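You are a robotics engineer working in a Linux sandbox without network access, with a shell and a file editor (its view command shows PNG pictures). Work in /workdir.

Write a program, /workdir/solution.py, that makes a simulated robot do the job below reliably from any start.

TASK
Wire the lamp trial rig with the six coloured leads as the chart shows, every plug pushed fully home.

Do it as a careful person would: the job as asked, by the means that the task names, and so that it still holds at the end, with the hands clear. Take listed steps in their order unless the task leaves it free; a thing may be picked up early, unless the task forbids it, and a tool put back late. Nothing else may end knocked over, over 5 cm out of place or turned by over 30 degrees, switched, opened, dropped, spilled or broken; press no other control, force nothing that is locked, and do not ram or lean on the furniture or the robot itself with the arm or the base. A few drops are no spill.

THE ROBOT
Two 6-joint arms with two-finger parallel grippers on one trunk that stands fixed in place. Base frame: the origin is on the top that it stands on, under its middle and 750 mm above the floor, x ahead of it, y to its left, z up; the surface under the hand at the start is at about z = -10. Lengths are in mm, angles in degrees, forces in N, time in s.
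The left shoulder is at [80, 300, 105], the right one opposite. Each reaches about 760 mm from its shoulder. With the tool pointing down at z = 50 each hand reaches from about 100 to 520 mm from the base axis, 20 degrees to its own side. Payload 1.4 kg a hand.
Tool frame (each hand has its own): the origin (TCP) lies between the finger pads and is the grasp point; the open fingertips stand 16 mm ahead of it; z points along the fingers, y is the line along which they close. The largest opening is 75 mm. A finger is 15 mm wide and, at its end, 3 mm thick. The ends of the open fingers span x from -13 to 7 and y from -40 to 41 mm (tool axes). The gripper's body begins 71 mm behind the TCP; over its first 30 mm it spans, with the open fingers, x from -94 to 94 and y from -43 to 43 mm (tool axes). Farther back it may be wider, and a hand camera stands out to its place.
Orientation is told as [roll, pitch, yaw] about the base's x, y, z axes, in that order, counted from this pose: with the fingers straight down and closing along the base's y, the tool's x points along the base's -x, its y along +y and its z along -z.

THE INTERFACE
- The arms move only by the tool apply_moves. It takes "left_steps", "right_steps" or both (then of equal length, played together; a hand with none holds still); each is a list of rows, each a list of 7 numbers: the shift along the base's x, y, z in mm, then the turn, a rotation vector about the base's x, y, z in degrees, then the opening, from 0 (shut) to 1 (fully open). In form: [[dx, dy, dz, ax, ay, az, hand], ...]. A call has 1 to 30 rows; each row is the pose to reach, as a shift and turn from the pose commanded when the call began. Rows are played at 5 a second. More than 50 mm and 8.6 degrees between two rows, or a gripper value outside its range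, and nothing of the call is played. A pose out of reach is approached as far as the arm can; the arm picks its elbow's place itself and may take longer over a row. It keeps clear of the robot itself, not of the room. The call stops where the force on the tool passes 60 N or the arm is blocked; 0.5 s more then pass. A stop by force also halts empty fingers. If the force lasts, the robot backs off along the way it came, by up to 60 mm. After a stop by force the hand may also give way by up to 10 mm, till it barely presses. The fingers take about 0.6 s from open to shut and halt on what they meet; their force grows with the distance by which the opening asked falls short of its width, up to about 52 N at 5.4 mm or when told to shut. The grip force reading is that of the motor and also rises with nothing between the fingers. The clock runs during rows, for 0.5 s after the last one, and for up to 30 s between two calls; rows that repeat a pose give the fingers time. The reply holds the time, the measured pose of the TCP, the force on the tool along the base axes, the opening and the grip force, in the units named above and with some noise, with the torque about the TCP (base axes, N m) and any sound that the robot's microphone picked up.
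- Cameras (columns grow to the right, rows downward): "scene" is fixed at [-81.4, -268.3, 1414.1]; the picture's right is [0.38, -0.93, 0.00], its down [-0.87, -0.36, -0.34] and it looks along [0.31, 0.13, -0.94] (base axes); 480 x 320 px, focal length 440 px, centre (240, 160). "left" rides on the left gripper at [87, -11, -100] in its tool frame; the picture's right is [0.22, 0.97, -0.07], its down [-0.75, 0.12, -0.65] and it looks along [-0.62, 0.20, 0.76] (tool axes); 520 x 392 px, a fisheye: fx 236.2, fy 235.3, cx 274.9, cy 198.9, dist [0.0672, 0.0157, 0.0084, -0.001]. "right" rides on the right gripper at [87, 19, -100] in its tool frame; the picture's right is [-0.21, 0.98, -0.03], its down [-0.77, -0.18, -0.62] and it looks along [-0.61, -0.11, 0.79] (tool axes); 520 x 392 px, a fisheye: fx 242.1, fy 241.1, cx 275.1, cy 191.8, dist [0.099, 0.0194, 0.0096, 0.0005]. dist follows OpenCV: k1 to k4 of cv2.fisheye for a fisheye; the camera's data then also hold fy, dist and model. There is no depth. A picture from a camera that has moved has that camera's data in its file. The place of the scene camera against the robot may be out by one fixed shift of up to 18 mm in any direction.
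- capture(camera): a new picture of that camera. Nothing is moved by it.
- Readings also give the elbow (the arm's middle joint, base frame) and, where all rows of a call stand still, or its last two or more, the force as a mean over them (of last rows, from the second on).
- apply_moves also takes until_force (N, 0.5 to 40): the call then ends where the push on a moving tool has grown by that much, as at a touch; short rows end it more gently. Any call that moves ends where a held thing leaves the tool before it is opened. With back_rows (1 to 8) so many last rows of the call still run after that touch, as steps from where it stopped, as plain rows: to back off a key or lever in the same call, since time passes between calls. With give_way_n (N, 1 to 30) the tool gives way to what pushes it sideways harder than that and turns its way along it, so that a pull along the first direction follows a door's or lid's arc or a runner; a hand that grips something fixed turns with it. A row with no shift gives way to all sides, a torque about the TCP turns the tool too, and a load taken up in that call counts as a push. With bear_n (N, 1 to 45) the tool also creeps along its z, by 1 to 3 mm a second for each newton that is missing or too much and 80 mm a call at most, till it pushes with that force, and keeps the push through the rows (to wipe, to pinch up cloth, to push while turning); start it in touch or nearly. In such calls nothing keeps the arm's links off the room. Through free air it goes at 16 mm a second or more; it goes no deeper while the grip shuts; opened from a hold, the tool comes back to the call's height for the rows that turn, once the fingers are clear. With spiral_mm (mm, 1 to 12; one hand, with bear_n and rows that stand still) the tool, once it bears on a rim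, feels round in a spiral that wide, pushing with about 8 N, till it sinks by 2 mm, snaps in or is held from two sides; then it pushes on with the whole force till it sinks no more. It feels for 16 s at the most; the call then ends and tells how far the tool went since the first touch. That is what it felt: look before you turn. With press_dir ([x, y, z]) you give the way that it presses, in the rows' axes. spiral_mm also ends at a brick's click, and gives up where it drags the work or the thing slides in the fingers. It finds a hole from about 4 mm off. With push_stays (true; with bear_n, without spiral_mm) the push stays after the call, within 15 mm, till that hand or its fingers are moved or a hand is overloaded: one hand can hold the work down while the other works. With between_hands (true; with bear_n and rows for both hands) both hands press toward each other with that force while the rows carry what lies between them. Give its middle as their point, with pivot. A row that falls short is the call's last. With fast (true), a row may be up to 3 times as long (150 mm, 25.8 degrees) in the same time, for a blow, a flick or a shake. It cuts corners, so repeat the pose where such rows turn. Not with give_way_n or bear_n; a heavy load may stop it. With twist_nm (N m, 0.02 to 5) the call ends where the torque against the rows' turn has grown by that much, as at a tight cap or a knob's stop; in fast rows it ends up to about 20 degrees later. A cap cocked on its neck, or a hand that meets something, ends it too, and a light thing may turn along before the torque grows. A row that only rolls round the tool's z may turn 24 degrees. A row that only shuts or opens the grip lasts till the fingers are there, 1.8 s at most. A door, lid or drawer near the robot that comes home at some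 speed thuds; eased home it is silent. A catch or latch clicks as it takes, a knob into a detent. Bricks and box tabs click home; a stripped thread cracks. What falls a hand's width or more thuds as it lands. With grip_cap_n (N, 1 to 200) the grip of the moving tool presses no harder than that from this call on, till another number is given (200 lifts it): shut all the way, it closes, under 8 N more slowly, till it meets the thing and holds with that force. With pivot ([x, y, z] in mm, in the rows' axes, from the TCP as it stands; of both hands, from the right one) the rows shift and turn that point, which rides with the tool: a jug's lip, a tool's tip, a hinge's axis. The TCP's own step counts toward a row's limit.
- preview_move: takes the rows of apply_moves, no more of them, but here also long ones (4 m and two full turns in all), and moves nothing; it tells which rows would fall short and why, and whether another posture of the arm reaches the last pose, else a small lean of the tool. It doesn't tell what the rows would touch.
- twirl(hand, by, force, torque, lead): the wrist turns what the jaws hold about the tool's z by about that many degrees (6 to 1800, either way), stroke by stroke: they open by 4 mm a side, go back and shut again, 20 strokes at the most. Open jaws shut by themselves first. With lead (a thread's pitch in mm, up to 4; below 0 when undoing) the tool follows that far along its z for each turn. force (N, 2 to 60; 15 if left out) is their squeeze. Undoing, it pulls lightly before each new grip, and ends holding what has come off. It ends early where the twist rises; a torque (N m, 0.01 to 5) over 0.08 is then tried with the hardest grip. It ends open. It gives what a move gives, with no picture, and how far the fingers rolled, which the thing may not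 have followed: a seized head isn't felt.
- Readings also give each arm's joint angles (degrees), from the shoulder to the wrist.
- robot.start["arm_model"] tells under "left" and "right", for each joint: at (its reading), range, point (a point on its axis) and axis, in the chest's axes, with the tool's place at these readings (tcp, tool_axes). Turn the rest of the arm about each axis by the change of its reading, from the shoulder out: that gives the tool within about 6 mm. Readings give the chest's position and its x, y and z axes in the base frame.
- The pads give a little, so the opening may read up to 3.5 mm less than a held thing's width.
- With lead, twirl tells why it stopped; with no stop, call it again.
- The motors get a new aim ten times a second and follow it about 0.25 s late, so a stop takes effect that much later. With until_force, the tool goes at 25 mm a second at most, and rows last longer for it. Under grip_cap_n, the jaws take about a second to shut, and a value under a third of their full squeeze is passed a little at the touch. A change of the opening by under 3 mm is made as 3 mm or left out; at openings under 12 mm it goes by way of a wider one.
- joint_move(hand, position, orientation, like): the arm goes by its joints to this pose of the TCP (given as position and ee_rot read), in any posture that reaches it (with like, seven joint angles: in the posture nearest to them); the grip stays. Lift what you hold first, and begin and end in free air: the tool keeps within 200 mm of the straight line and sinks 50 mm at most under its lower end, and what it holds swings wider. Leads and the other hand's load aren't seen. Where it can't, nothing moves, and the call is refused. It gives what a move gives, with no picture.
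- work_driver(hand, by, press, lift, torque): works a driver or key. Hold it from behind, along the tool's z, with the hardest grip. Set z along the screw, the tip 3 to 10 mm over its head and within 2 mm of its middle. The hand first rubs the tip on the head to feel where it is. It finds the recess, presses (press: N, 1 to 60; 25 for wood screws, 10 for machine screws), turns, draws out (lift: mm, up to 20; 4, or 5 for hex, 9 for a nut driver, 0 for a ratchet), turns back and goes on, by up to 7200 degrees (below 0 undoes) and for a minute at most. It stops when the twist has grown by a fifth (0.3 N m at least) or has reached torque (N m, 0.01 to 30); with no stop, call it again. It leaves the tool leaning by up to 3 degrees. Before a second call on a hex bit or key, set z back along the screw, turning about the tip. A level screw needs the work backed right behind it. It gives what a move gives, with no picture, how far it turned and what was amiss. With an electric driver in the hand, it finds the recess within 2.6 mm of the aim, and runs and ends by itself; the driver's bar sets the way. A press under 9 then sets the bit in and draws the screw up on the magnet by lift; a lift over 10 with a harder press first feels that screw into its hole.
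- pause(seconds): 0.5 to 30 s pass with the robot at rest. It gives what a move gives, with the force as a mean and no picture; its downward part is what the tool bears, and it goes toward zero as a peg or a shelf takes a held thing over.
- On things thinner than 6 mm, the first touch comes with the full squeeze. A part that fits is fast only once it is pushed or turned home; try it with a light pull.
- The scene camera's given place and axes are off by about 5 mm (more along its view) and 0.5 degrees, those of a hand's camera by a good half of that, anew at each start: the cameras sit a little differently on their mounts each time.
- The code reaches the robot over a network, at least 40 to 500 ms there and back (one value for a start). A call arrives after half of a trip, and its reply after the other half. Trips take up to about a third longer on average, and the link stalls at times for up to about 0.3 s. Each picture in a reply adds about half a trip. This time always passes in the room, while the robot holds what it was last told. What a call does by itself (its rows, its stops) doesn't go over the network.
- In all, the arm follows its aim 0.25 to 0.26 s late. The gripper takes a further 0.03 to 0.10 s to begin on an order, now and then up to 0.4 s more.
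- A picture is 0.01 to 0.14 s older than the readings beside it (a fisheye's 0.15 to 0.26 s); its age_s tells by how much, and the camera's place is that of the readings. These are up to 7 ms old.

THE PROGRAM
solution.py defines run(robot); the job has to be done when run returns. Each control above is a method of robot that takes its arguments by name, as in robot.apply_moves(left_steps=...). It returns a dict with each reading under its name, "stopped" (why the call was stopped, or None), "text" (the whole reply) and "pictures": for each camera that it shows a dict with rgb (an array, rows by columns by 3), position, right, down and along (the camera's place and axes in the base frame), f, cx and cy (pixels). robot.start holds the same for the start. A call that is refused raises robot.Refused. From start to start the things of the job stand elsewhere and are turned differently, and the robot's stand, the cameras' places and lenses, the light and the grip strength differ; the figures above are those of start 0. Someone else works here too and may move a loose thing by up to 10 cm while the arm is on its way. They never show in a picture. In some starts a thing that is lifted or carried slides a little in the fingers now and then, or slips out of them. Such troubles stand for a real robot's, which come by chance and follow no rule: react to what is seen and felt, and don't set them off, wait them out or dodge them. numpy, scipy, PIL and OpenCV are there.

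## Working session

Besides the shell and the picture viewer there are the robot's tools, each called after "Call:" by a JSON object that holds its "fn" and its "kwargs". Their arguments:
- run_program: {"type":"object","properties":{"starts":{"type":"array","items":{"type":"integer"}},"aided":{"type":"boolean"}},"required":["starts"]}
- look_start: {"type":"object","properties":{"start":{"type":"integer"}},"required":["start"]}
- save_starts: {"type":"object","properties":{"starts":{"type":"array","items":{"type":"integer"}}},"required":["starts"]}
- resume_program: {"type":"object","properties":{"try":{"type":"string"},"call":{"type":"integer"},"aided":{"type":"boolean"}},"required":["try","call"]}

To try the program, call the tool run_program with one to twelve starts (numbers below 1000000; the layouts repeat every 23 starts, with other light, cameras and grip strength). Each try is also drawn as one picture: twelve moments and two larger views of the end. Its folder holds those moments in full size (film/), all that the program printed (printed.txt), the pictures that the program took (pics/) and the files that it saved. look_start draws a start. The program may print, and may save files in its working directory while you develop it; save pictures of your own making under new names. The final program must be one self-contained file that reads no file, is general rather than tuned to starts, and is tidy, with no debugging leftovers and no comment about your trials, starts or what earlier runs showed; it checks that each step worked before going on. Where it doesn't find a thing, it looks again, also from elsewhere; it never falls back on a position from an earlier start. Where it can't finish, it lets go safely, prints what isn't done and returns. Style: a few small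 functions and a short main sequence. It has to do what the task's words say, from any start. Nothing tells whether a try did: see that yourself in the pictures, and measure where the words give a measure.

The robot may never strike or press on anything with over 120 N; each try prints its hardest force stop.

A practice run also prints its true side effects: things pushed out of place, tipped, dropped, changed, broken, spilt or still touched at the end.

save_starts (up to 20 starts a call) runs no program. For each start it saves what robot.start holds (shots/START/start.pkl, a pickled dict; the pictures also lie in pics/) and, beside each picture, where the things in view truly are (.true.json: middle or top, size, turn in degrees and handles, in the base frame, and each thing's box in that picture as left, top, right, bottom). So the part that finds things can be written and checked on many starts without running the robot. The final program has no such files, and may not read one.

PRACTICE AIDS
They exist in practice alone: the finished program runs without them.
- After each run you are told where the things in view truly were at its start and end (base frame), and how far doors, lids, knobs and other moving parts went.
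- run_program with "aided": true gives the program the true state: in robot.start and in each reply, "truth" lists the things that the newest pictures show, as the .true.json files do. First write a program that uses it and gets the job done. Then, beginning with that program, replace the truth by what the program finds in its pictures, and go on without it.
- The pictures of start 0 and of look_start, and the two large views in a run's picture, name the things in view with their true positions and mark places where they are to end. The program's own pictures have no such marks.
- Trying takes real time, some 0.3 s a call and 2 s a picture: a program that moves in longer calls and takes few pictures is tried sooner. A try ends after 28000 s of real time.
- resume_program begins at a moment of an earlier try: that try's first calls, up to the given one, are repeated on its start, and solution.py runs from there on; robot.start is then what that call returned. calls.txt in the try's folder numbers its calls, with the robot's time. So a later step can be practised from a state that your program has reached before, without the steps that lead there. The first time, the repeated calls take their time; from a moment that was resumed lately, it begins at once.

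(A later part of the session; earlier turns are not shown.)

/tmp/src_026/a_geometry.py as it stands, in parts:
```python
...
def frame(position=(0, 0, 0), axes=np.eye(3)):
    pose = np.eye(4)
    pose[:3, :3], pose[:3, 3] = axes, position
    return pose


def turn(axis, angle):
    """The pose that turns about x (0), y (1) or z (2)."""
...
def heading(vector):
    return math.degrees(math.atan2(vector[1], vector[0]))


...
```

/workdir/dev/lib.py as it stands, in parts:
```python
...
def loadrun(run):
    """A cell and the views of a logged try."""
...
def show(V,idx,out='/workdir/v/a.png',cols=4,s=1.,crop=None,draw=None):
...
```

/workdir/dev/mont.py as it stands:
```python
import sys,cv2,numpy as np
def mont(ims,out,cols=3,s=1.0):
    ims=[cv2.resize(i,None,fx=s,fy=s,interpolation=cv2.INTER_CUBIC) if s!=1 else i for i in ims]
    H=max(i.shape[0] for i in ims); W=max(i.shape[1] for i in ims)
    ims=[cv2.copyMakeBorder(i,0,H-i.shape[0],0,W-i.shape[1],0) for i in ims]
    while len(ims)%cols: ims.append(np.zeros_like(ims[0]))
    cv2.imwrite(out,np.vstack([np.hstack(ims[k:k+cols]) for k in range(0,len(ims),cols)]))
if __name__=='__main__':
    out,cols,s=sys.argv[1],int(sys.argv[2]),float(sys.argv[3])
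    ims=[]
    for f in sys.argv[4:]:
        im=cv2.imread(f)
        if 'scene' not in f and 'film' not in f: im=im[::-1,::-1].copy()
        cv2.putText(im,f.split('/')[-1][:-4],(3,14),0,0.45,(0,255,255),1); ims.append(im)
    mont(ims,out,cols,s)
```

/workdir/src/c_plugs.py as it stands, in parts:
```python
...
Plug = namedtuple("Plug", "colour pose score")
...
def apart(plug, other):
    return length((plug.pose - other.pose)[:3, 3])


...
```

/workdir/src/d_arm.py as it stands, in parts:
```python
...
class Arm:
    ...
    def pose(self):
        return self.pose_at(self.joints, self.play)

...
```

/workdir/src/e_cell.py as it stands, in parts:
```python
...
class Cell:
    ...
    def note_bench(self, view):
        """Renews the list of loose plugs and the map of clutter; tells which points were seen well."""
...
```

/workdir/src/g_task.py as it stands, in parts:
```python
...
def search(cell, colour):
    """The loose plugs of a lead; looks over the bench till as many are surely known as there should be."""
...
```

```bash
cd /workdir && cat src/g_task.py; ls runs | tail -12
```

```text
# ---------------------------------------------------------------- looking for plugs

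def look_at(cell, spot):
    """Looks down on a spot of the bench; tells which points of the map were seen well."""
    postures = [(arm, arm.solve(frame(spot) @ turn(2, yaw) @ turn(1, 180 - tilt) @ frame((-25, 0, -140))))
                for arm in cell.arms for yaw in range(0, 360, 30) for tilt in (-35, -15, 5, 25)]
    for arm, joints in sorted((each for each in postures if each[1] is not None),
                              key=lambda each: length(each[1] - each[0].joints)):
        if cell.clearance(arm, [joints]) > 20 and cell.may_take(arm, joints):
            with suppress(Trouble):
                cell.travel(arm, joints)
                return cell.note_bench(arm.look())
    return np.zeros(cell.clutter.shape, bool)


def loose_plugs(cell, colour):
    return [plug for plug in cell.plugs if plug.colour == colour]


def forget(cell, plugs):
    cell.plugs = [plug for plug in cell.plugs if all(plug is not other for other in plugs)]


def search(cell, colour):
    """The loose plugs of a lead; looks over the bench till as many are surely known as there should be."""
    count = len(set(CHART[colour]) - cell.filled)
    middle = np.mean([MODULES[name.split()[0]][0] for name in CHART[colour]])
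    offsets = grid(np.arange(-440, 441, 40), np.arange(-280, 161, 40), [0]).reshape(-1, 3)
    spots = apply(cell.rig.pose, offsets[length(offsets).argsort()] + (middle, -210, -SOCKET_HEIGHT))
    doubts = [plug.pose[:3, 3] for plug in loose_plugs(cell, colour) if plug.score < SURE]
    spots = np.vstack([*cell.hints.pop(colour, []), *doubts, spots[(box_distance(STAND, spots) > 10) & (spots[:, 0] > -100)]])
    while sum(plug.score > SURE for plug in loose_plugs(cell, colour)) < count and len(spots):
        spots = spots[~on_map(look_at(cell, spots[0]), spots) & (length(spots - spots[0]) > 70)]
    return loose_plugs(cell, colour)[:count]


# ---------------------------------------------------------------- handling plugs

# Places to try, left of and over the hole; the wide ring is for a socket that can't be seen.
FEELING = [(0, .2), (0, 2.2), (0, -1.9), (-2.1, .2), (2.1, .2), (1.6, 1.8), (-1.6, -1.5), (-1.6, 1.8), (1.6, -1.5)]
WIDE_FEELING = FEELING + [*4 * level(range(0, 360, 30))[:, :2]]
PUSHES = 7, 17, 25, 32, 38, 43, 47  # in N


def holds_plug(arm):
    return 11.2 < arm.reading("width") < 14.3


def hover(cell, grasp, plug):
    """Looks at the plug from just over the place to grip it, and gives it as seen from there."""
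    cell.travel(grasp.arm, grasp.arm.reach(HOVER @ plug.pose @ grasp.grip))
    forget(cell, [plug])
    cell.note_bench(grasp.arm.look())
    for seen in loose_plugs(cell, plug.colour):
        if apart(seen, plug) < 15 and seen.pose[:3, 0] @ plug.pose[:3, 0] > .9:
            return seen
    raise Trouble(f"the {plug.colour} plug is not where it was seen")


def pick_up(arm, pose):
    """Sets the fingers on the bench, shuts them and lifts."""
    arm.slide(frame(10 * Z) @ pose, rest=0)
    arm.slide(ONTO_BENCH @ pose, step=5, rest=2)
    arm.grip(0)
    arm.taken_at = arm.pose()
    arm.slide(HOVER @ pose, rest=0)


def take(cell, grasp, plug):
    arm, plug = grasp.arm, hover(cell, grasp, plug)
    pick_up(arm, plug.pose @ grasp.grip)
    held = inv(arm.taken_at) @ plug.pose
    arm.tip = frame(held[:3, 3] * (1, 0, 1)) @ turn(1, heading((held[0, 0], -held[2, 0]))) @ TIP
    arm.tip = arm.tip @ turn(0, 180 * is_reversed(grasp))
    if not holds_plug(arm):
        raise Trouble(f"the {plug.colour} plug was not gripped")
    return plug


def release(arm, away):
    arm.tip = arm.taken_at = None
    arm.grip(22)
    arm.slide(frame(away) @ arm.pose(), rest=0)
    arm.opening = OPEN


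def lay(cell, arm, pose):
    cell.travel(arm, arm.reach(HOVER @ pose), step=20, rest=0)
    arm.slide(pose, rest=1)
    release(arm, HOVER[:3, 3])


def move_plug(cell, grasp, plug, place):
    plug = take(cell, grasp, plug)
    lay(cell, grasp.arm, place @ grasp.grip)
    plug.pose[:] = place
    cell.laid.append(place[:3, 3])


def drag_lead(cell, grasp, pose, place):
    cell.travel(grasp.arm, grasp.arm.reach(HOVER @ pose @ grasp.grip))
    pick_up(grasp.arm, pose @ grasp.grip)
    if grasp.arm.reading("width") < .8:
        raise Trouble("the lead was not gripped")
    lay(cell, grasp.arm, place @ grasp.grip)


def tip_from(mouth, arm):
    return (inv(mouth) @ arm.pose() @ arm.tip)[:3, 3]


def bring_tip(grasp, mouth, place, drift, tolerance):
    """Brings the pin's tip to a place from the mouth; drift, how far it lands from its aim, is renewed."""
    for _ in range(4):
        grasp.arm.run_up(mouth @ frame(place - drift) @ inv(grasp.arm.tip), (4 + .4 * grasp.room) * mouth[:3, 0])
        miss = tip_from(mouth, grasp.arm) - place
        drift += miss * (place[0] < 0, .8, .8)
        if length(drift) > 20:
            raise Trouble("the plug doesn't follow the hand")
        if length(miss[1:]) < tolerance:
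            break


def push_in(cell, arm, mouth):
    """Pushes harder and harder as long as the pin sinks in straight; tells whether the plug snapped home."""
    arm.heard, lead, first = "", arm.aim - arm.joints, tip_from(mouth, arm)
    depths, moved = [], np.zeros(3)
    for force in PUSHES:
        astray = moved - np.clip(moved, (-99, -1.2, -1), (99, 1.2, .6))
        rest = arm.reach(mouth @ frame(first + moved - astray) @ inv(arm.tip)) + lead
        with suppress(Trouble):
            arm.push(rest, mouth[:3, :3] @ (force * X - astray))
        if "snap" in arm.heard:
            cell.snap_force = min(cell.snap_force, force)
            return True
        moved = tip_from(mouth, arm) - first
        depths.append(moved[0])
        sinks = min(.07 * (force - 7), 1.8) <= depths[-1] - depths[0] < PIN + 3
        if not (sinks or force < cell.snap_force) or length(moved[1:]) > 5 or not holds_plug(arm):
            break
    return False


def seat(cell, grasp, mouth):
    """Pushes the plug home, with a new grip if it sticks part way in; tells whether the hole was hit."""
    arm = grasp.arm
    for _ in range(4):
        if push_in(cell, arm, mouth):
            return True
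        with suppress(Trouble):
            arm.slide(mouth @ frame(-10 * X) @ inv(arm.tip), step=5)
        if holds_plug(arm) and tip_from(mouth, arm)[0] < -2:
            return False
        arm.grip(OPEN)
        arm.tip = inv(grasp.grip) @ TIP
        bring_tip(grasp, mouth, (PIN - 4, 0, -1.5), np.zeros(3), tolerance=1.2)
        arm.grip(0)
        if not holds_plug(arm):
            raise Trouble("the plug slipped out of the fingers")
    raise Trouble("the plug sticks part way in")


def tip_to_steer(cell, arm, mouth, seen):
    """The held plug's tip, taken as less slanted than seen where the hand has no room to set it straight."""
    for tip in (seen @ turn(1, slant) for slant in (0, 2, -2, 4, -4, 6, -6, 8, -8)):
        at_home = apply(mouth @ frame(PIN * X) @ inv(tip), HAND_BALLS[:, :3])
        clear = min(box_distance(cell.rig.boxes(), at_home) - HAND_BALLS[:, 3]) > 0
        if holds_plug(arm) and clear and cell.fits(arm, mouth @ inv(tip), gap=-10, floor=20) is not None:
            return tip
    raise Trouble("the plug slipped in the fingers")


def plug_in(cell, grasp, plug, socket):
    plug = take(cell, grasp, plug)
    arm, drift, lean = grasp.arm, np.zeros(3), turn(0, grasp.lean)
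    as_taken, views = arm.tip, [arm.look()]
    cell.travel(arm, arm.reach(plugging_pose(cell, grasp, socket)), step=20, rest=0)
    views.append(arm.look())
    mouth = see_socket(cell, views[-1], socket) @ lean
    for offset in WIDE_FEELING if is_reversed(grasp) else FEELING:
        bring_tip(grasp, mouth, (-1 - .4 * grasp.room, 0, 0), drift, tolerance=5)
        views.append(arm.look())
        seen = see_held(views[:1] if is_reversed(grasp) else views[-3:], as_taken)
        arm.tip = tip_to_steer(cell, arm, cell.rig.socket(socket) @ lean, seen)
        mouth = see_socket(cell, views[-1], socket) @ lean
        bring_tip(grasp, mouth, (2.5, *offset), drift, tolerance=1)
        if seat(cell, grasp, mouth):
            cell.filled.add(socket)
            cell.laid.clear()
            forget(cell, [plug])
            return release(arm, cell.rig.pose[:3, :3] @ (0, -10, 40))
    raise Trouble(f"the plug didn't go into {socket}")


def let_go(cell, arm):
    """Draws what the hand holds clear of the rig and lays it back where it was taken."""
    for back in (25, 50):
        with suppress(Trouble):
            if arm.tip is not None and tip_from(cell.rig.pose, arm)[1] > -8:
                arm.slide(frame(-back * cell.rig.pose[:3, 1]) @ arm.pose(), step=8, rest=1)
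    with suppress(Trouble):
        if arm.taken_at is not None and arm.opening == 0 and arm.reading("width") > .8:
            lay(cell, arm, arm.taken_at)
    with suppress(Trouble):
        if arm.opening < OPEN or arm.tip is not None:
            release(arm, 30 * Z)


# ---------------------------------------------------------------- the job

def next_steps(cell, colour):
    """What can be done next for a lead, the best first; each is a function and its arguments."""
    plugs = sorted(search(cell, colour), key=lambda plug: apply(inv(cell.rig.pose) @ plug.pose, 100 * X)[0])
    ends = [end for end in zip(plugs[:1] + plugs[-1:], CHART[colour], (1, -1)) if end[1] not in cell.filled]
    anchor = next((cell.rig.socket(name)[:3, 3] for name in CHART[colour] if name in cell.filled), None)
    for plug in plugs:
        if fenced_in(cell, plug.pose[:3, 3]):
            yield from itertools.islice(ways_to_drag(cell, colour, plug, anchor), 1)
    yield from itertools.islice((way for end in ends for way in ways_to_plug(cell, *end)), 2)
    yield from itertools.islice((way for end in ends for way in ways_to_move(cell, *end, anchor)), 1)
    yield from ways_to_drag(cell, colour, next((plug for plug in plugs if plug.score > SURE), None), anchor)


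def step(cell, colour, failures):
    """Does one step for a lead; from the second failure on, it chooses another each time."""
    steps = list(itertools.islice(next_steps(cell, colour), max(failures, 1)))
    if not steps:
        raise Trouble(f"no {colour} plug can be found and reached")
    action, *arguments = steps[-1]
    action(cell, *arguments)


def wire(cell, colour):
    """Works at a lead till both its plugs are home, or too much has failed."""
    failures = 0
    for _ in range(14):
        if cell.filled >= set(CHART[colour]) or failures > 4:
            return
        try:
            step(cell, colour, failures)
            failures = 0
        except Trouble as trouble:
            print(f"{colour} lead: {trouble}")
            failures += 1
            for arm in cell.arms:
                let_go(cell, arm)
        cell.hints[colour] = [plug.pose[:3, 3] for plug in loose_plugs(cell, colour)]
        forget(cell, loose_plugs(cell, colour))
        cell.contrast *= 0


def precedence(cell, colour):
    """First the leads that would fence in no other plug, and of those the one nearest to the rig."""
    others = [plug for plug in cell.plugs if plug.colour != colour and plug.score > SURE]
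    distances = [-(inv(cell.rig.pose) @ plug.pose)[1, 3] for plug in loose_plugs(cell, colour)[:2]]
    return sum(in_bow(cell, colour, plug.pose[:3, 3], spare=25) for plug in others), np.mean(distances or [np.inf])


def wire_all(cell):
    for _ in range(3):
        waiting = list(CHART)
        while waiting:
            waiting.sort(key=lambda colour: precedence(cell, colour))
            wire(cell, waiting.pop(0))
        with suppress(Trouble):
            check_sockets(cell)
        if cell.filled == set(SOCKETS):
            break


def run(robot):
    cell = Cell(robot)
    try:
        calibrate(cell)
        wire_all(cell)
    except Trouble as trouble:
        print(trouble)
    for arm in cell.arms:
        with suppress(Trouble):
            cell.park(arm)
    missing = sorted(set(SOCKETS) - cell.filled)
    print(f"Not done: no plug in {', '.join(missing)}." if missing else "All twelve plugs are home.")
027_start55
027_start56
027_start57
031_start59
031_start60
031_start62
031_start77
032_start112
032_start63
032_start64
032_start65
032_start67
```

```bash
cd /workdir && cat dev/hook.py dev/sm.py dev/lib.py; for s in 64 65 112; do echo == $s; python3 dev/sm.py 032_start$s | grep -v "w1[0-9.]*t*p* IN$" | cut -c1-220; done
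```

```text
import pickle as _pk, time as _t, traceback as _tb, copy as _cp, os as _os
np.set_printoptions(precision=1,suppress=True,linewidth=200)
_count_previews=True; VIEWS=[]; CELLS=[]; CALLS=[]; SNAPS={}; EVENTS=[]; _f=open('dev.txt','w'); _t0=_t.time(); _stack=[]
def log(*a): print('%4d %4.0f v%d'%(len(CALLS),max([c[2].get('time_s',0) for c in CALLS[-3:]]+[0]),len(VIEWS)-1),*a,file=_f,flush=True)
_look=Arm.look
def _l(s): v=_look(s); v.call=len(CALLS); v.tip=s.tip; v.why=list(_stack); v.filled=set(CELLS[0].filled); VIEWS.append(v); return v
Arm.look=_l
_mt=Cell.may_take
def _m(c,s,*j): r=_mt(c,s,*j); EVENTS.append(('may_take',len(CALLS),len(CALLS),[s.name,s.aim,j[-1]],r)); r or log('refusal'); return r
_mf=Arm.may_follow
def _m2(s,p): r=_mf(s,p); r or log('R'); return r
Arm.may_follow=_m2
Cell.may_take=_m
_ci=Cell.__init__
def _c(s,r): CELLS.append(s); _ci(s,r)
Cell.__init__=_c
def _s(a):
    if isinstance(a,Plug): return '%s%s %.2f'%(a.colour,_s(a.pose),a.score)
    if isinstance(a,Grasp): return '%s(t%.0f,l%d)'%(a.arm.name,np.degrees(np.arctan2(a.grip[0,2],-a.grip[2,2])),a.lean)+('R%d'%a.room if 0<a.room<20 else '')+'F'*int(a.grip[1,1]<0)
    if isinstance(a,Arm): return a.name
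    if isinstance(a,(Cell,View)): return ''
    if isinstance(a,np.ndarray): return '(%.0f,%.0f,%.0f|%.0f)'%(*a[:3,3],heading(a[:3,0])) if a.shape==(4,4) else str(a) if a.size<8 else ''
    if isinstance(a,(tuple,list)): return '['+' '.join(filter(None,map(_s,a)))+']'
    return '%.2f'%a if isinstance(a,float) else str(a)
def _plain(a):
    if isinstance(a,Arm): return a.name
    if isinstance(a,(Cell,View)): return None
    if isinstance(a,(tuple,list)): return [_plain(x) for x in a]
    return None if isinstance(a,np.ndarray) and a.size>1000 else a
def _state(c):
    d={k:_cp.deepcopy(v) for k,v in c.__dict__.items() if k not in('arms','plugs','views','contrast')}; d['clutter']=d['clutter'].astype(np.float16); d['views']=[(v.arm.name,v.joints,v.marks) for v in c.views]; d['rig']=tuple(c.rig)
    return dict(cell=d,plugs=[tuple(p) for p in c.plugs],arms=[{k:_cp.deepcopy(v) for k,v in a.__dict__.items() if k not in('robot','reply')} for a in c.arms])
def _wrap(n):
    g=globals()[n]
    def f(*a,**k):
        if n=='step' and _t.time()-_t0>4500: raise RuntimeError('dev time limit')
        if n=='step': SNAPS[len(CALLS)]=_state(a[0]); log('== step',_s(a))
        if n in('plug_in','move_plug','drag_lead'): log('plan',n,_s(a[2]),_s(a[1]),_s(a[3]))
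        _stack.append(n); c0=len(CALLS)
        try: r=g(*a,**k)
        except Trouble as e:
            if n=='step': log('TROUBLE',e)
            raise
        finally: _stack.pop()
        EVENTS.append((n,c0,len(CALLS),_plain(a),_plain(r)))
        if n=='take': log(n,a[1].arm.reading('width'),a[1].arm.tip[:3,3])
        elif n=='push_in': log(n,r)
        elif n not in('step','bring_tip','plug_in','move_plug','drag_lead'): log(n,_s(a) if n in('look_at',) else '',_s(r))
        return r
    globals()[n]=f
for _n in 'step hover take push_in look_at lay plug_in move_plug drag_lead let_go bring_tip check_sockets'.split():
    if _n in globals(): _wrap(_n)
_ss=see_socket
def see_socket(c,v,n):
    r=_ss(c,v,n); a=v.arm
    if a.tip is not None: log('    F',1.5 if 'bring_tip' in _stack else 0,'tip',tip_from(r,a))
    return r
_sh=see_held
def see_held(v,t):
    r=_sh(v,t); d=inv(t)@r; log('held(%.1f,%.1f,%.0f)'%(*d[1:3,3],np.degrees(d[2,0]))); return r
_tf=tip_from
def tip_from(m,a):
    r=_tf(m,a)
    if _stack[-1] in('bring_tip','push_in'): log('    F',1.5 if _stack[-1]=='bring_tip' else 'p','tip',r)
    return r
class _R:
    def __init__(s,r): s.r=r; s.start=r.start; s.Refused=r.Refused
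    def __getattr__(s,n):
        def f(**k):
            r=getattr(s.r,n)(**k)
            if n=='preview_move':
                if _count_previews: CALLS.append((n,{},{'text':r['text']}))
                return r
            CALLS.append((n,k,{a:b for a,b in r.items() if a!='pictures'}))
            x={a:r[a] for a in set(r)-set(s.start) if 'mean' not in a and 'allow' not in a and 'hardest' not in a and a not in('taken','truth','stops so far')}
            if x or r['stopped']: log('EXTRA',x,r['stopped'])
            return r
        return f
_run=run
def _resume(robot,name,call):
    S=_pk.load(open(f'/workdir/runs/{name}/log.pkl','rb'))['snaps'][call]; c=Cell.__new__(Cell); c.__dict__.update(S['cell']); c.clutter=c.clutter.astype(float); c.rig=Rig(*c.rig); CELLS.append(c)
    c.plugs=[Plug(*p) for p in S['plugs']]; c.arms=[]
    for d in S['arms']: a=Arm.__new__(Arm); a.__dict__.update(d); a.robot=robot; a.reply=robot.start; c.arms.append(a)
    CALLS.extend([('old',{},{})]*call); c.contrast=0*BENCH_MAP
    c.views=[type('V',(),dict(arm=c.arms[n=='right'],joints=j,marks=m)) for n,j,m in c.views]; wire_all(c)
    for a in c.arms: c.park(a)
def run(robot):
    try: _resume(_R(robot),*RESUME) if 'RESUME' in globals() else _run(_R(robot))
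    except Exception as e: log(_tb.format_exc()); print('CRASH',repr(e))
    finally:
        c=CELLS[0]; log('end',sorted(set(SOCKETS)-c.filled),'real %.0f'%(_t.time()-_t0))
        _pk.dump(dict(numbers=[*c.rig.pose[:3,3],heading(c.rig.pose[:,1]),c.rig.size],errors=[a.errors for a in c.arms],calls=CALLS,start=robot.start,snaps=SNAPS,events=EVENTS,
                      views=[dict(v.__dict__,arm=v.arm.name,rgb=None) for v in VIEWS]),open('log.pkl','wb'))
"""One line for each step of a try: sm.py RUN [first call] [last call] [f]"""
import sys,re
a=sys.argv; lo=int(a[2]) if len(a)>2 else 0; hi=int(a[3]) if len(a)>3 else 1e9; F=len(a)>4; o=''
for l in open(f'/workdir/runs/{a[1]}/dev.txt'):
    m=re.match(r'\s*(\d+)\s+(\d+) v(-?\d+) +(.*)',l)
    if not m or not lo<=int(m[1])<=hi: continue
    t=re.sub(' +',' ',m[4]); w=t.split()
    if w[0]=='==': o+='\n%s v%s %s'%(m[1],m[3],w[2][1:4])
    elif w[0]=='plan': o+=' '+re.sub(r'^plug_in [a-z]+|_plug [a-z]+|_lead |,-?\d+(?=\|)|,l0|eft|ight','',t[5:])
    elif w[0]=='refusal': o+='~'
    elif w[0]=='R': o+='^'
    elif w[0].startswith('held') and not F: o+='' if max(map(abs,eval(t[4:])))<3 else ' '+t
    elif w[0]=='look_at': o+='.'
    elif w[0]=='hover': o+=' h%s:%s'%(m[3],w[-1][-3:] if w[1]!='None' else 'no')
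    elif w[0]=='take': o+=' w'+w[1]
    elif w[0]=='F': o+=' '+t[2:].replace(' tip ','').replace('1.5[','t[') if F else {'0':'','1.5':'t'}.get(w[1],'p')
    elif w[0]=='push_in': o+=' IN' if w[-1]=='True' else '|'
    elif w[0]=='EXTRA': o+='' if 'snap' in t or ('stopped' in t and 'leant' not in t) or t[8:15]=='hardest' else ' '+t[6:50]
    elif w[0]=='TROUBLE': o+=' !'+re.sub(r'the |stopped in | \(.*\)|; the comm.*','',t[8:])
    elif w[0]!='let_go': o+=' '+t.replace(' None','')
o=re.sub(r"\{'(left|right) hand out of reach, approached as far ?",'<OOR>',o); o=re.sub('~{3,}','~~~',o)
o=re.sub(r'\^{4,}',lambda m:'^x%d'%len(m[0]),o)
print(re.sub(r'\.{4,}',lambda m:'.x%d'%len(m[0]),o))
import os; os.environ['OPENBLAS_NUM_THREADS']='1'
import sys,glob,pickle,json,time; sys.path.insert(0,'/workdir/dev')
for _f in sorted(glob.glob('/workdir/src/*.py')): exec(compile(open(_f).read(),_f,'exec'))
from mont import mont
from cam import load,truth
np.set_printoptions(precision=2,suppress=True,linewidth=170)
def calviews(f):
    x,D=pickle.load(open(f,'rb')); S=[]
    for d in D: v=View.__new__(View); v.__dict__.update(d); S.append(v)
    return x,S
def loadrun(run):
    """A cell and the views of a logged try."""
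    D=pickle.load(open(f'/workdir/runs/{run}/log.pkl','rb')); g=globals(); old=g['spot_rig']; g['spot_rig']=lambda *v:rig_at(*D['numbers'])
    c=Cell(type('R',(),dict(start=D['start'] if 'scene' in D['start'].get('pictures',{}) else load(int(run.split('start')[1]))))); g['spot_rig']=old; c.margin=15
    for a,e in zip(c.arms,D['errors']): a.errors=e
    V=[]
    for d in D['views']: v=View.__new__(View); v.__dict__.update(d); v.arm=c.arms[d['arm']=='right']; V.append(v)
    F=[f for f in sorted(glob.glob(f'/workdir/runs/{run}/pics/*.png'),key=lambda f:int(os.path.basename(f).split('_')[0])) if 'scene' not in f][-len(V):]
    for v,f in zip(V,F):
        v.file=f; assert v.arm.name in os.path.basename(f)
        if v.rgb is None: v.rgb=cv2.imread(f)[...,::-1].copy()
    c.D=D
    return c,V,D['calls']
def show(V,idx,out='/workdir/v/a.png',cols=4,s=1.,crop=None,draw=None):
    ims=[]
    for i in idx:
        im=(255*(V[i].rgb[...,::-1]/255.)**.75).astype(np.uint8); im=cv2.resize(im,None,fx=s,fy=s,interpolation=cv2.INTER_CUBIC)
        if draw:
            for p,col in draw(V[i]):
                for q in V[i].pixels(p).reshape(-1,2): cv2.circle(im,tuple(((q+.5)*s).astype(int)),1,col,-1)
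        if crop:
            x,y=(V[i].pixels(apply(V[i].tool,(0,0,15)))*s).astype(int); w,h=int(crop[0]*s/2),int(crop[1]*s/2); im=im[y-h:y+h,x-w:x+w]
        im=im[::-1,::-1].copy(); cv2.putText(im,str(i),(3,14),0,.5,(0,255,255),1); ims.append(im)
    mont(ims,out,cols)
== 64

80 v23 yel move(350,-61|118) 0.99 l(t-35)F (296,-99|103) h24:.89 w12.5 lay
266 v51 red. move(209,-323|-107) 0.95 r(t0) (282,-292|-53) h53:.99 w12.5 lay
349 v62 whi. move(247,-343|-38) 0.91 r(t0) (295,-319|-7) h64:.94 w12.5 lay
403 v69 bla (333,174|-58) 0.87 l(t36) DRIVER IN !black plug is not where it was seen
447 v76 bla. move(340,167|-91) 0.82 l(t0) (247,205|-75) h78:.87 w12.5 lay
481 v78 bla. (250,197|-77) 0.81 l(t36) DRIVER IN !black plug is not where it was seen
497 v80 bla. (250,194|-78) 0.84 l(t36) DRIVER IN !black plug is not where it was seen
513 v82 bla. (250,195|-78) 0.84 l(t40) DRIVER IN !black plug is not where it was seen
530 v84 bla. move(249,195|-77) 0.85 l(t0) (291,200|-71) h86:.88 w12.5 lay
602 v91 pur..~~ drag(188,158|0) l(t0) (117,136|0) lay
699 v107 pur.. move(159,231|128) 0.98 l(t35)F (229,258|48) h109:.98 w12.5 lay
728 v109 pur. move(224,259|75) 0.96 l(t0) (231,56|-117) h111:.99 w12.5 lay
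770 v111 pur. (222,116|-2) 0.98 l(t36) DUSK OUT h113:.94 w12.5ttttpp IN check_sockets end [] real 1261
== 65

160 v36 pur. move(225,-179|-114) 0.96 l(t35) (326,-148|-12) h38:.97 w12.2 lay
225 v43 bla.x7 (93,164|98) 0.85 r(t36) SURGE OUT !black plug is not where it was seen
262 v50 bla.x10 (91,163|97) 0.79 r(t36) SURGE OUT !black plug is not where it was seen
322 v61 bla.x11 (91,162|97) 0.79 r(t40) SURGE OUT !black plug is not where it was seen
389 v73 bla.x6~ move(89,163|98) 0.78 r(t35) (181,138|12) !black plug is not where it was seen
443 v80 bla.x15~.. drag(104,90|105) l(t-0)F (155,26|105) lay
554 v95 bla.. (143,94|99) 0.86 r(t36) SURGE OUT h98:.91 w11.9ttppp|ttpp IN
628 v107 whi~~~.x4 (213,-202|113) 0.91 r(t36) DRIVER 3 h111:.93 w11.9tttppp|tttpp IN
796 v138 red. move(279,-268|-161) 0.96 r(t-0)F (263,-258|69) h140:.99 w11.9 lay
822 v140 red. (206,-172|89) 0.98 r(t36) DRIVER 1 h142:.95 w11.9tttpp IN check_sockets end [] real 1401
== 112

80 v21 bla~~~ move(90,-84|105) 0.91 l(t-0)F (134,-70|123) h22:.90 <OOR> !left arm stopped: out of reach
116 v22 bla..~~~ move(89,-86|105) 0.88 l(t-0)F (143,-73|113) h25:.90 w12.4 lay
200 v31 bla. move(168,-247|-94) 0.93 l(t35) (266,-223|-31) h33:.87 w12.4 lay
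232 v33 bla. (261,-216|-40) 0.89 r(t36) DRIVER IN h35:.83 w12.4t held(-0.8,-2.6,-5)ttpp IN
283 v42 bro.x17 move(541,-304|-35) 0.60 r(t20) (242,-126|22) !brown plug is not where it was seen
361 v57 bro.x17 !no brown plug can be found and reached
426 v71 bro.x15 !no brown plug can be found and reached
490 v85 bro.x16 !no brown plug can be found and reached
559 v100 bro.x15 drag(140,24|150) l(t-0)F (196,-26|150) lay
648 v114 bro. (56,148|125) 0.99 l(t-0)F SUPPLY OUT h116:.94 w12.4tttppp|ttppp|tttppp|ttttppp|ttppp|tttppp|ttttpppp|tttppp|ttpp IN
757 v131 pur. move(233,-282|-93) 0.96 r(t0) (277,-256|-40) h133:.98 w12.4 lay
815 v138 yel move(440,-247|148) 0.99 r(t-0)F (394,-195|92) h139:.95 w12.4 lay
872 v145 yel. (550,-417|-40) 0.98 r(t36) WARM IN h147:.95 w12.7t held(-1.0,-3.0,0)tttpp IN
899 v150 whi move(390,-269|143) 0.91 r(t-0)F (338,-215|84) h151:.92 w12.4 lay
1005 v166 red. move(245,-319|155) 0.96 r(t-0)F (307,-265|76) h168:.94 w12.4 lay
1031 v168 red. move(304,-261|108) 0.98 r(t0) (357,-249|78) h170:.00 w12.4 lay
1066 v170 red. (356,-250|81) 0.99 r(t36) DRIVER 1 h172:.95 w12.4ttttpp IN check_sockets end [] real 1922
```

Call:
{"fn": "run_program", "kwargs": {"starts": [93,116]}}

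```text
start 93: the program ran to its end; ended at 2409 s after 2101 calls; force stops 0; side effects: none; picture: runs/033_start93/film.png
truly, at the start (base frame, mm): brown rig lead middle [237.0, -32.0, 1.0]; brown lead plug middle [239.0, 114.0, 5.0], turned 172.0 degrees; brown lead plug middle [245.0, -175.0, 5.0], turned -9.0 degrees; black rig lead middle [112.0, -22.0, 2.0]; black lead plug middle [79.0, 112.0, 5.0], turned 31.0 degrees; black lead plug middle [90.0, -170.0, 5.0], turned 171.0 degrees; purple rig lead middle [140.0, 35.0, 1.0]; purple lead plug middle [107.0, 173.0, 5.0], turned 10.0 degrees; purple lead plug middle [159.0, -97.0, 5.0], turned -74.0 degrees; red rig lead middle [-21.0, -437.0, 1.0]; red lead plug middle [-44.0, -237.0, 5.0], turned -7.0 degrees; yellow rig lead middle [222.0, -492.0, 1.0]; yellow lead plug middle [182.0, -345.0, 5.0], turned -137.0 degrees; yellow lead plug middle [248.0, -645.0, 5.0], turned 4.0 degrees; white rig lead middle [214.0, -389.0, 2.0]; white lead plug middle [297.0, -202.0, 5.0], turned 158.0 degrees
truly, at the end (base frame, mm): brown rig lead middle [230.0, 57.0, 29.0]; brown lead plug middle [308.0, 108.0, 40.0], turned 87.0 degrees; brown lead plug middle [305.0, 18.0, 41.0], turned -61.0 degrees; black rig lead middle [230.0, -104.0, 32.0]; black lead plug middle [305.0, -22.0, 40.0], turned -82.0 degrees; black lead plug middle [304.0, -181.0, 40.0], turned -90.0 degrees; purple rig lead middle [233.0, -162.0, 29.0]; purple lead plug middle [305.0, -100.0, 40.0], turned -80.0 degrees; purple lead plug middle [303.0, -221.0, 40.0], turned -91.0 degrees; red rig lead middle [229.0, -416.0, 25.0]; red lead plug middle [303.0, -267.0, 40.0], turned -90.0 degrees; red lead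 plug middle [300.0, -549.0, 40.0], turned -94.0 degrees; yellow rig lead middle [227.0, -382.0, 18.0]; yellow lead plug middle [302.0, -307.0, 40.0], turned -91.0 degrees; yellow lead plug middle [301.0, -457.0, 40.0], turned 97.0 degrees; white rig lead middle [225.0, -494.0, 28.0]
yellow lead: the yellow plug is not where it was seen
yellow lead: the yellow plug is not where it was seen
yellow lead: no yellow plug can be found and reached
yellow lead: the yellow plug is not where it was seen
yellow lead: the yellow plug is not where it was seen
white lead: the white plug is not where it was seen
black lead: no free way for the left arm
black lead: the black plug was not gripped
red lead: the red plug is not where it was seen
All twelve plugs are home.

start 116: the program ran to its end; ended at 2070 s after 1664 calls; force stops 0; side effects: none; picture: runs/033_start116/film.png
truly, at the start (base frame, mm): brown rig lead middle [234.0, -29.0, 1.0]; brown lead plug middle [245.0, -172.0, 5.0], turned -7.0 degrees; black rig lead middle [118.0, -19.0, 3.0]; purple rig lead middle [140.0, 35.0, 1.0]; red rig lead middle [-28.0, -437.0, 1.0]; red lead plug middle [66.0, -607.0, 5.0], turned -141.0 degrees; yellow rig lead middle [224.0, -493.0, 1.0]; yellow lead plug middle [180.0, -349.0, 5.0], turned -131.0 degrees; yellow lead plug middle [249.0, -647.0, 5.0], turned 4.0 degrees; white rig lead middle [208.0, -405.0, 2.0]; white lead plug middle [290.0, -230.0, 5.0], turned 178.0 degrees; white lead plug middle [166.0, -585.0, 5.0], turned 12.0 degrees
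truly, at the end (base frame, mm): brown rig lead middle [230.0, 57.0, 27.0]; brown lead plug middle [308.0, 108.0, 40.0], turned 88.0 degrees; black rig lead middle [231.0, -110.0, 29.0]; black lead plug middle [304.0, -181.0, 40.0], turned -57.0 degrees; purple rig lead middle [233.0, -168.0, 28.0]; purple lead plug middle [302.0, -221.0, 40.0], turned -93.0 degrees; red rig lead middle [235.0, -414.0, 38.0]; red lead plug middle [303.0, -267.0, 40.0], turned -91.0 degrees; red lead plug middle [300.0, -549.0, 40.0], turned -94.0 degrees; yellow rig lead middle [246.0, -398.0, 32.0]; white rig lead middle [241.0, -483.0, 31.0]; white lead plug middle [301.0, -347.0, 40.0], turned -91.0 degrees; white lead plug middle [299.0, -641.0, 40.0], turned 89.0 degrees
yellow lead: the right arm stopped: out of reach
yellow lead: the right arm stopped: out of reach
white lead: the white plug is not where it was seen
All twelve plugs are home.
```

View /workdir/runs/033_start93/film.png

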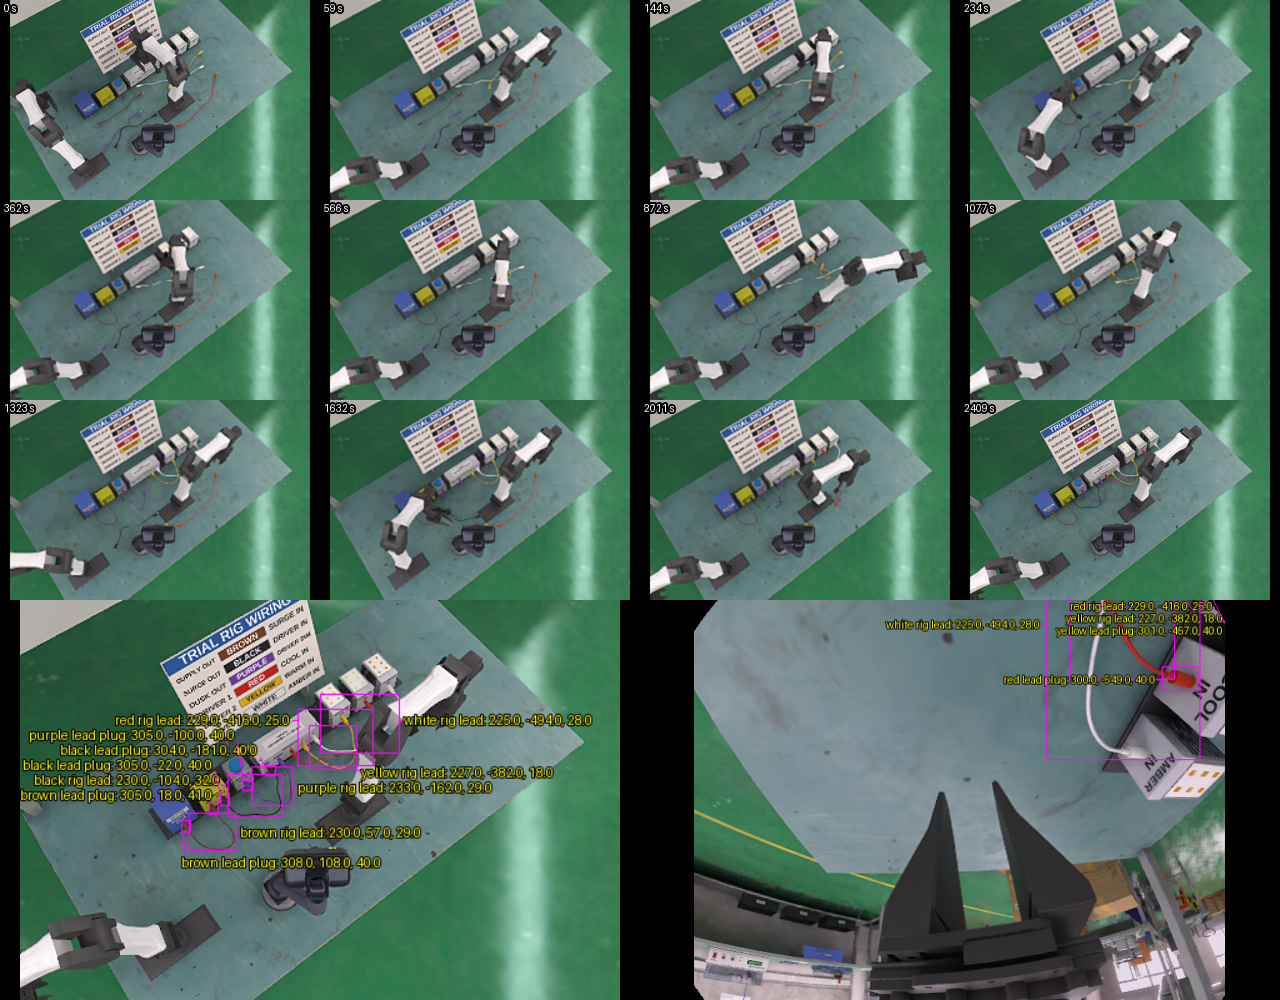

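```bash
cd /workdir && for s in 93 116; do echo == $s; python3 dev/sm.py 033_start$s | grep -v "w1[0-9.]*t*p* IN$" | cut -c1-220; done
cat > dev/t.py <<'E'
exec(open('dev/lib.py').read())
c,V,C=loadrun('032_start64')
idx=[i for i,v in enumerate(V) if 'hover' in v.why and 69<=i<=90]
print(idx)
c2,V2,C2=loadrun('032_start65')
idx2=[i for i,v in enumerate(V2) if 'hover' in v.why and 43<=i<=99]
print(idx2)
show(V+V2,idx+[len(V)+i for i in idx2],cols=5,s=1.6,crop=(200,200))
E
python3 dev/t.py
```

```text
== 93

104 v27 bro. (220,-104|-91) 0.85 l(t36) SURGE IN h29:.95 w12.2t held(1.5,-3.2,1)tppppppp IN
175 v36 yel.~~~ move(201,-301|105) 0.96 r(t20) (259,-420|-77) h38:.00 w12.2 lay
236 v38 yel...~~~.. drag(210,-342|60) r(t0) (178,-430|60) lay
279 v40 yel..~~~ move(212,-371|32) 0.94 r(t20) (268,-416|41) h43:.98 w12.2 lay
341 v43 yel.~~~ move(240,-394|23) 0.97 r(t0) (273,-563|-67) h45:.99 w12.2 lay
395 v45 yel.~~~ (280,-493|-42) 0.81 r(t40,l-40) DRIVER 2 !yellow plug is not where it was seen
411 v47 yel.x23~~~ (280,-491|-46) 0.76 r(t40,l-40) DRIVER 2 !yellow plug is not where it was seen
525 v66 yel.x22~~~ !no yellow plug can be found and reached
631 v84 yel.~~~.. move(280,-494|-44) 0.94 r(t20) (256,-539|-48) h87:.73 w12.2 lay
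676 v87 yel.~~~ (274,-492|-54) 0.81 r(t40,l-40) DRIVER 2 !yellow plug is not where it was seen
692 v89 yel.x23~~~ move(282,-494|-76) 0.76 r(t0) (248,-534|-69) !yellow plug is not where it was seen
811 v109 yel.~~~ move(274,-494|-41) 0.96 r(t20) (243,-541|-59) h111:.75 w12.2 lay
850 v111 yel.~~~ (266,-500|-66) 0.86 r(t40,l-40) DRIVER 2 h113:.64 w12.9tt held(1.0,1.9,-5)ttttppp|tt held(1.0,2.3,-5)ttttpppppp|t held(0.8,2.1,-6)ttttppp|ttppp|t held(0.8,3.0,-0)ttppp|t held(0.8,-1.8,-7)ttttppp IN
931 v120 whi~~~ (192,-582|-103) 0.94 r(t36) AMBER IN h121:.94 w12.2ttppp|tttppp IN
974 v125 whi.x4 drag(206,-432|75) r(t-0)F (155,-534|75) lay
1009 v129 whi.~~~ move(187,-404|65) 0.84 r(t20) (262,-505|-9) h131:.97 w12.2 lay
1068 v131 whi.~~~ (248,-459|20) 0.95 r(t40,l-20)R12 DRIVER 3 !white plug is not where it was seen
1127 v138 pur (104,173|101) 0.99 r(t36) DUSK OUT h139:.93 w12.2tttppp|ttpppp IN
1159 v143 pur... drag(166,-206|105) l(t-20)F (214,-125|105) lay
1338 v171 bla.x20~ drag(118,-96|75) l(t-0)F (162,-36|75) !no free way for left arm
1422 v186 bla.x24~ drag(118,-96|75) l(t-0)F (149,-17|75) lay
1532 v205 bla..~~~ move(75,-114|-114) 0.82 l(t20) (240,-81|21) h208:.90 !black plug was not gripped lay
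1579 v208 bla. move(82,-121|-111) 0.89 l(t20) (136,-109|19) h210:.91 w12.2 lay
1613 v210 bla.~~ move(127,-123|-16) 0.85 l(t0) (170,-101|12) h212:.93 w12.2 lay
1683 v217 red (102,-618|-52) 0.99 r(t36) COOL IN h218:.94 w12.2tttppp|tttppp IN
1715 v222 red.x7 drag(120,-458|150) r(t20)F (168,-521|150) lay
1754 v226 red.x7^.x5^x4.x7~ drag(76,-492|135) r(t-0)F (123,-556|135) lay
1841 v240 red.x4~~~ move(39,-459|101) 0.96 r(t20)F (174,-541|1) h243:.98 w12.2 lay
1876 v243 red. move(128,-480|51) 0.96 r(t0) (162,-534|4) !red plug is not where it was seen
1901 v245 red... drag(66,-508|105) r(t-0)F (109,-572|105) lay
1931 v248 red.~~ move(-26,-503|131) 0.88 r(t-0)F (71,-510|-24) h250:.94 w12.2 lay
1964 v250 red.~~ move(10,-463|74) 0.97 r(t20)F (101,-619|-24) h252:.99 w12.2 lay
1992 v252 red.x8 move(-38,-593|122) 0.96 r(t-0)F (63,-646|-23) h257:.94 w12.2 lay
2032 v257 red. move(7,-639|88) 0.97 r(t-0)F (175,-549|0) h259:.93 w12.2 lay
2059 v259 red. (124,-521|-17) 0.96 r(t36) DRIVER 1 h261:.94 w12.2tttppp IN^x4 <OOR> end [] real 2867
== 116

177 v36 yel.~~~ move(189,-308|107) 0.96 r(t-20) (258,-432|-69) h38:.99 w12.2 lay
244 v38 yel.~~~ move(283,-403|-34) 0.97 r(t20) (238,-508|-91) h40:.99 w12.3 lay
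284 v40 yel.~~~ move(253,-491|-94) 0.98 r(t20)F (269,-554|12) h42:.98 w12.2 lay
332 v42 yel.~~~ move(282,-503|167) 0.93 r(t-20)F (229,-394|54) h44:.82 w12.2 lay
373 v44 yel.~~~ move(227,-444|97) 0.81 r(t-0)F (250,-542|16) h46:.92 w12.5 lay
419 v46 yel.~~~ move(246,-529|137) 0.93 r(t-0)F (236,-533|11) h48:.96 w12.3 lay
462 v48 yel.~~~ move(247,-515|121) 0.78 r(t-0)F (262,-455|32) h50:.88 w12.3 lay
505 v50 yel.~~~ move(242,-464|87) 0.83 r(t0) (234,-387|-79) h52:.95 w12.2 lay
552 v52 yel.~~~ move(223,-371|-49) 0.96 r(t0) (263,-360|-63) h54:.99 w12.3 lay
591 v54 yel.~~~ (245,-354|-56) 0.97 r(t40,l-40) DRIVER 2 h56:.93 w12.1^ <OOR>!right arm stopped: out of reach lay
624 v58 yel.~~~ (229,-346|-51) 0.98 r(t40,l-40) DRIVER 2 h60:.94 w12.2 <OOR>!right arm stopped: out of reach lay
656 v62 yel.~~~ move(228,-340|-59) 0.93 r(t20) (260,-556|-12) h64:.98 w12.3 lay
701 v64 yel.~~~ move(223,-539|75) 0.95 r(t20)F (262,-535|9) h66:.94 w12.3 lay
787 v70 whi..~~~ move(289,-285|82) 0.92 r(t20)F (143,-551|-12) !white plug is not where it was seen
842 v73 whi.x4~~~ (290,-287|78) 0.91 r(t40,l-40)R12 DRIVER 3 h77:.93 w12.2^ttppp IN
917 v84 pur.~ move(167,-239|-74) 0.98 r(t20)F (241,-177|-21) h86:.99 w12.3 lay
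1094 v112 bla.x4~.x10~.x5~ drag(118,-92|75) l(t-0)F (152,-26|75) lay
1195 v127 bla... move(96,-115|-101) 0.90 l(t20) (210,-75|2) h131:.91 w12.2 lay
1293 v140 red.x12~ drag(114,-460|150) r(t-0)F (215,-587|150) lay
1349 v147 red.x5~~ move(74,-474|103) 0.98 r(t20)F (128,-497|0) h150:.98 w12.3 lay
1381 v150 red..~~~ move(16,-448|120) 0.83 r(t20)F (98,-611|-18) h153:.97 w12.2 lay
1419 v153 red. move(37,-582|79) 0.98 r(t-0)F (84,-676|-19) h155:.93 w12.3 lay
1446 v155 red. move(55,-672|76) 0.98 r(t-0)F (207,-661|1) h157:.93 w12.3 lay
1473 v157 red.x9~~~ move(81,-686|68) 0.81 r(t-0)F (138,-638|-11) h163:.93 w12.3 lay
1525 v163 red. (125,-633|2) 0.97 r(t36) DRIVER 1 h165:.95 w12.3tttttpppp IN check_sockets
1564 v170 yel~~~ move(204,-539|92) 0.97 r(t-0)F (203,-512|8) h171:.90 w12.3 lay
1611 v171 yel.~~~ (199,-506|21) 0.92 r(t36)R6 DRIVER 2 h173:.94 w12.2^^ttttppp IN check_sockets end [] real 2508
[70, 73, 78, 80, 82, 84, 86, 88]
[50, 61, 73, 80, 98]
```

View /workdir/v/a.png

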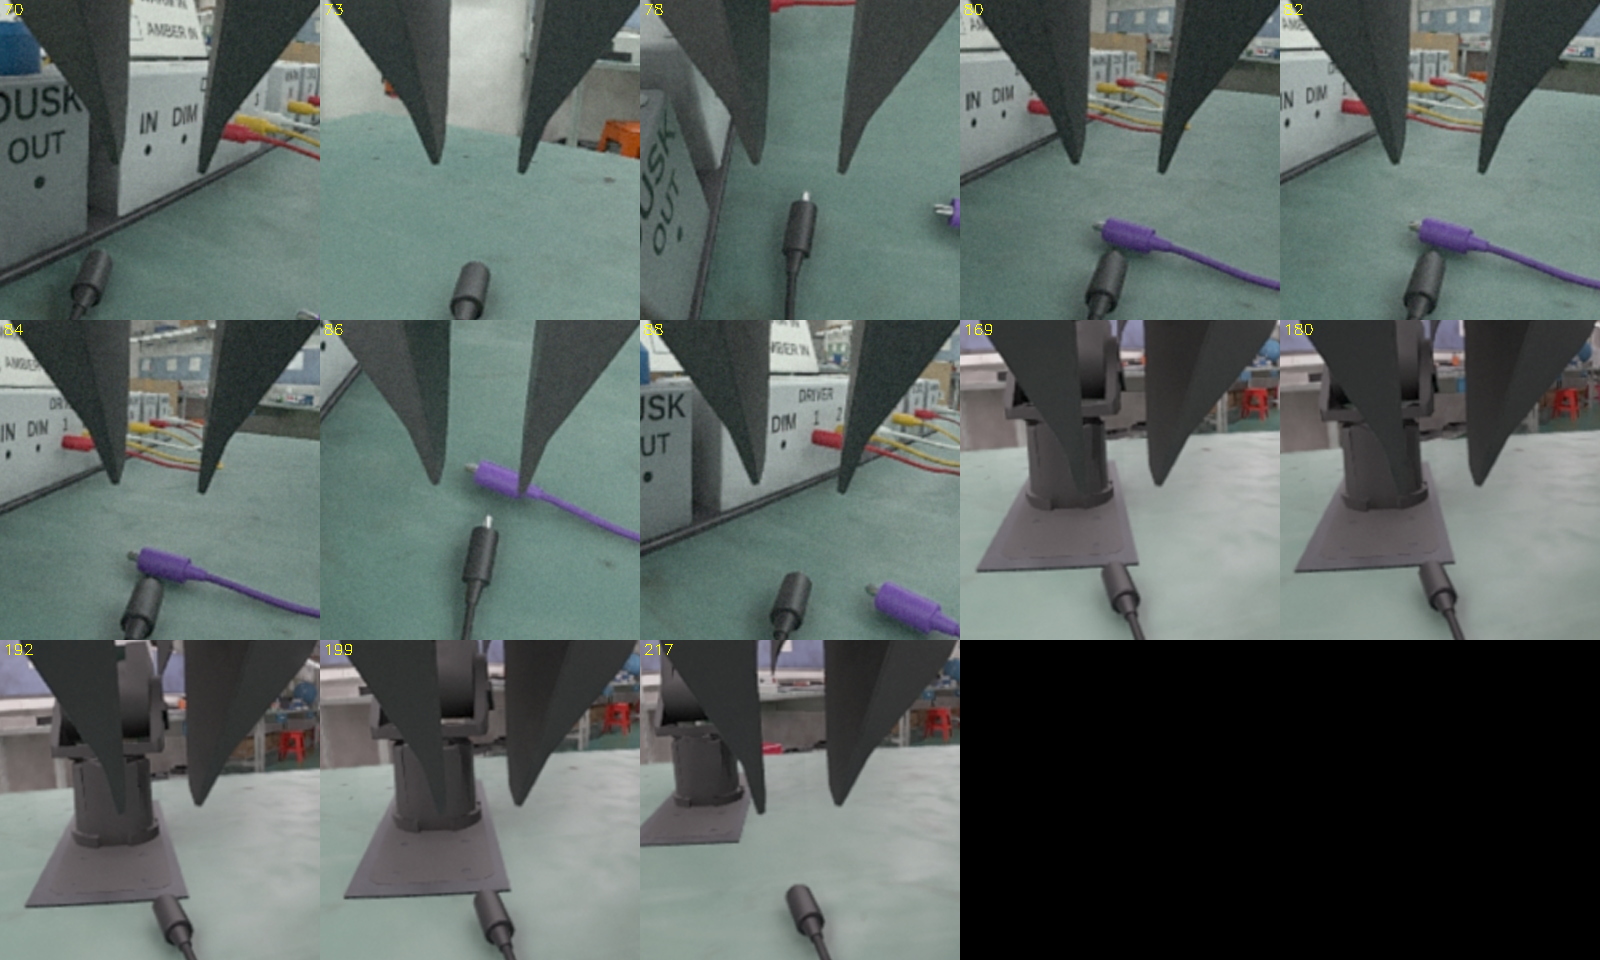

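```bash
cd /workdir && cat > dev/t_hov.py <<'E'
"""For each failed hover: the plug expected, and what was found."""
exec(open('dev/lib.py').read())
def s_(p): return '%s(%.0f,%.0f|%.0f)%.2f'%(p.colour[:3],*p.pose[:2,3],heading(p.pose[:3,0]),p.score)
def failed(run):
    L=open(f'runs/{run}/dev.txt').read().splitlines(); out=[]
    for k,l in enumerate(L):
        if 'not where it was seen' in l:
            p=next(x for x in L[k::-1] if ' plan ' in x)
            m=re.search(r'plan \w+ (\w+)\((-?\d+),(-?\d+),(-?\d+)\|(-?\d+)\)',p)
            out.append((int(re.search(r' v(\d+) ',l)[1]),Plug(m[1],frame([*map(float,m.groups()[1:4])])@turn(2,float(m[5])),1)))
    return out
if __name__=='__main__':
  for run in sys.argv[1:]:
    c,V,C=loadrun(run)
    for i,p in failed(run):
        c.plugs=[]; c.filled=V[i].filled; c.note_bench(V[i])
        print(run,i,s_(p),'->',[s_(q) for q in c.plugs if apart(p,q)<50])
E
python3 dev/t_hov.py 032_start64 032_start65 033_start93 033_start116 031_start{59,60,62,77} 032_start{63,67}
```

```text
032_start64 70 bla(333,174|-58)1.00 -> ['bla(353,188|-55)0.80']
032_start64 80 bla(250,197|-77)1.00 -> ['pur(256,150|-6)0.99', 'bla(247,205|108)0.68']
032_start64 82 bla(250,194|-78)1.00 -> ['pur(256,150|-7)0.99', 'bla(249,203|97)0.68']
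032_start64 84 bla(250,195|-78)1.00 -> ['pur(256,150|-6)0.99', 'bla(248,199|106)0.67']
032_start65 50 bla(93,164|98)1.00 -> ['bla(94,157|-77)0.72']
032_start65 61 bla(91,163|97)1.00 -> ['bla(91,158|-77)0.71']
032_start65 73 bla(91,162|97)1.00 -> ['bla(94,159|-77)0.71']
032_start65 80 bla(89,163|98)1.00 -> ['bla(94,158|-77)0.72']
033_start93 47 yel(280,-493|-42)1.00 -> ['yel(291,-494|-160)0.64']
033_start93 66 yel(280,-491|-46)1.00 -> ['yel(289,-497|-164)0.68']
033_start93 89 yel(274,-492|-54)1.00 -> ['yel(282,-497|-167)0.69']
033_start93 109 yel(282,-494|-76)1.00 -> ['yel(273,-495|-39)0.91']
033_start93 133 whi(248,-459|20)1.00 -> ['whi(230,-437|37)0.94']
033_start93 245 red(128,-480|51)1.00 -> []
033_start116 73 whi(289,-285|82)1.00 -> []
031_start77 104 red(319,-667|-42)1.00 -> ['red(333,-670|-85)0.99']
032_start67 70 whi(254,-153|121)1.00 -> []
```

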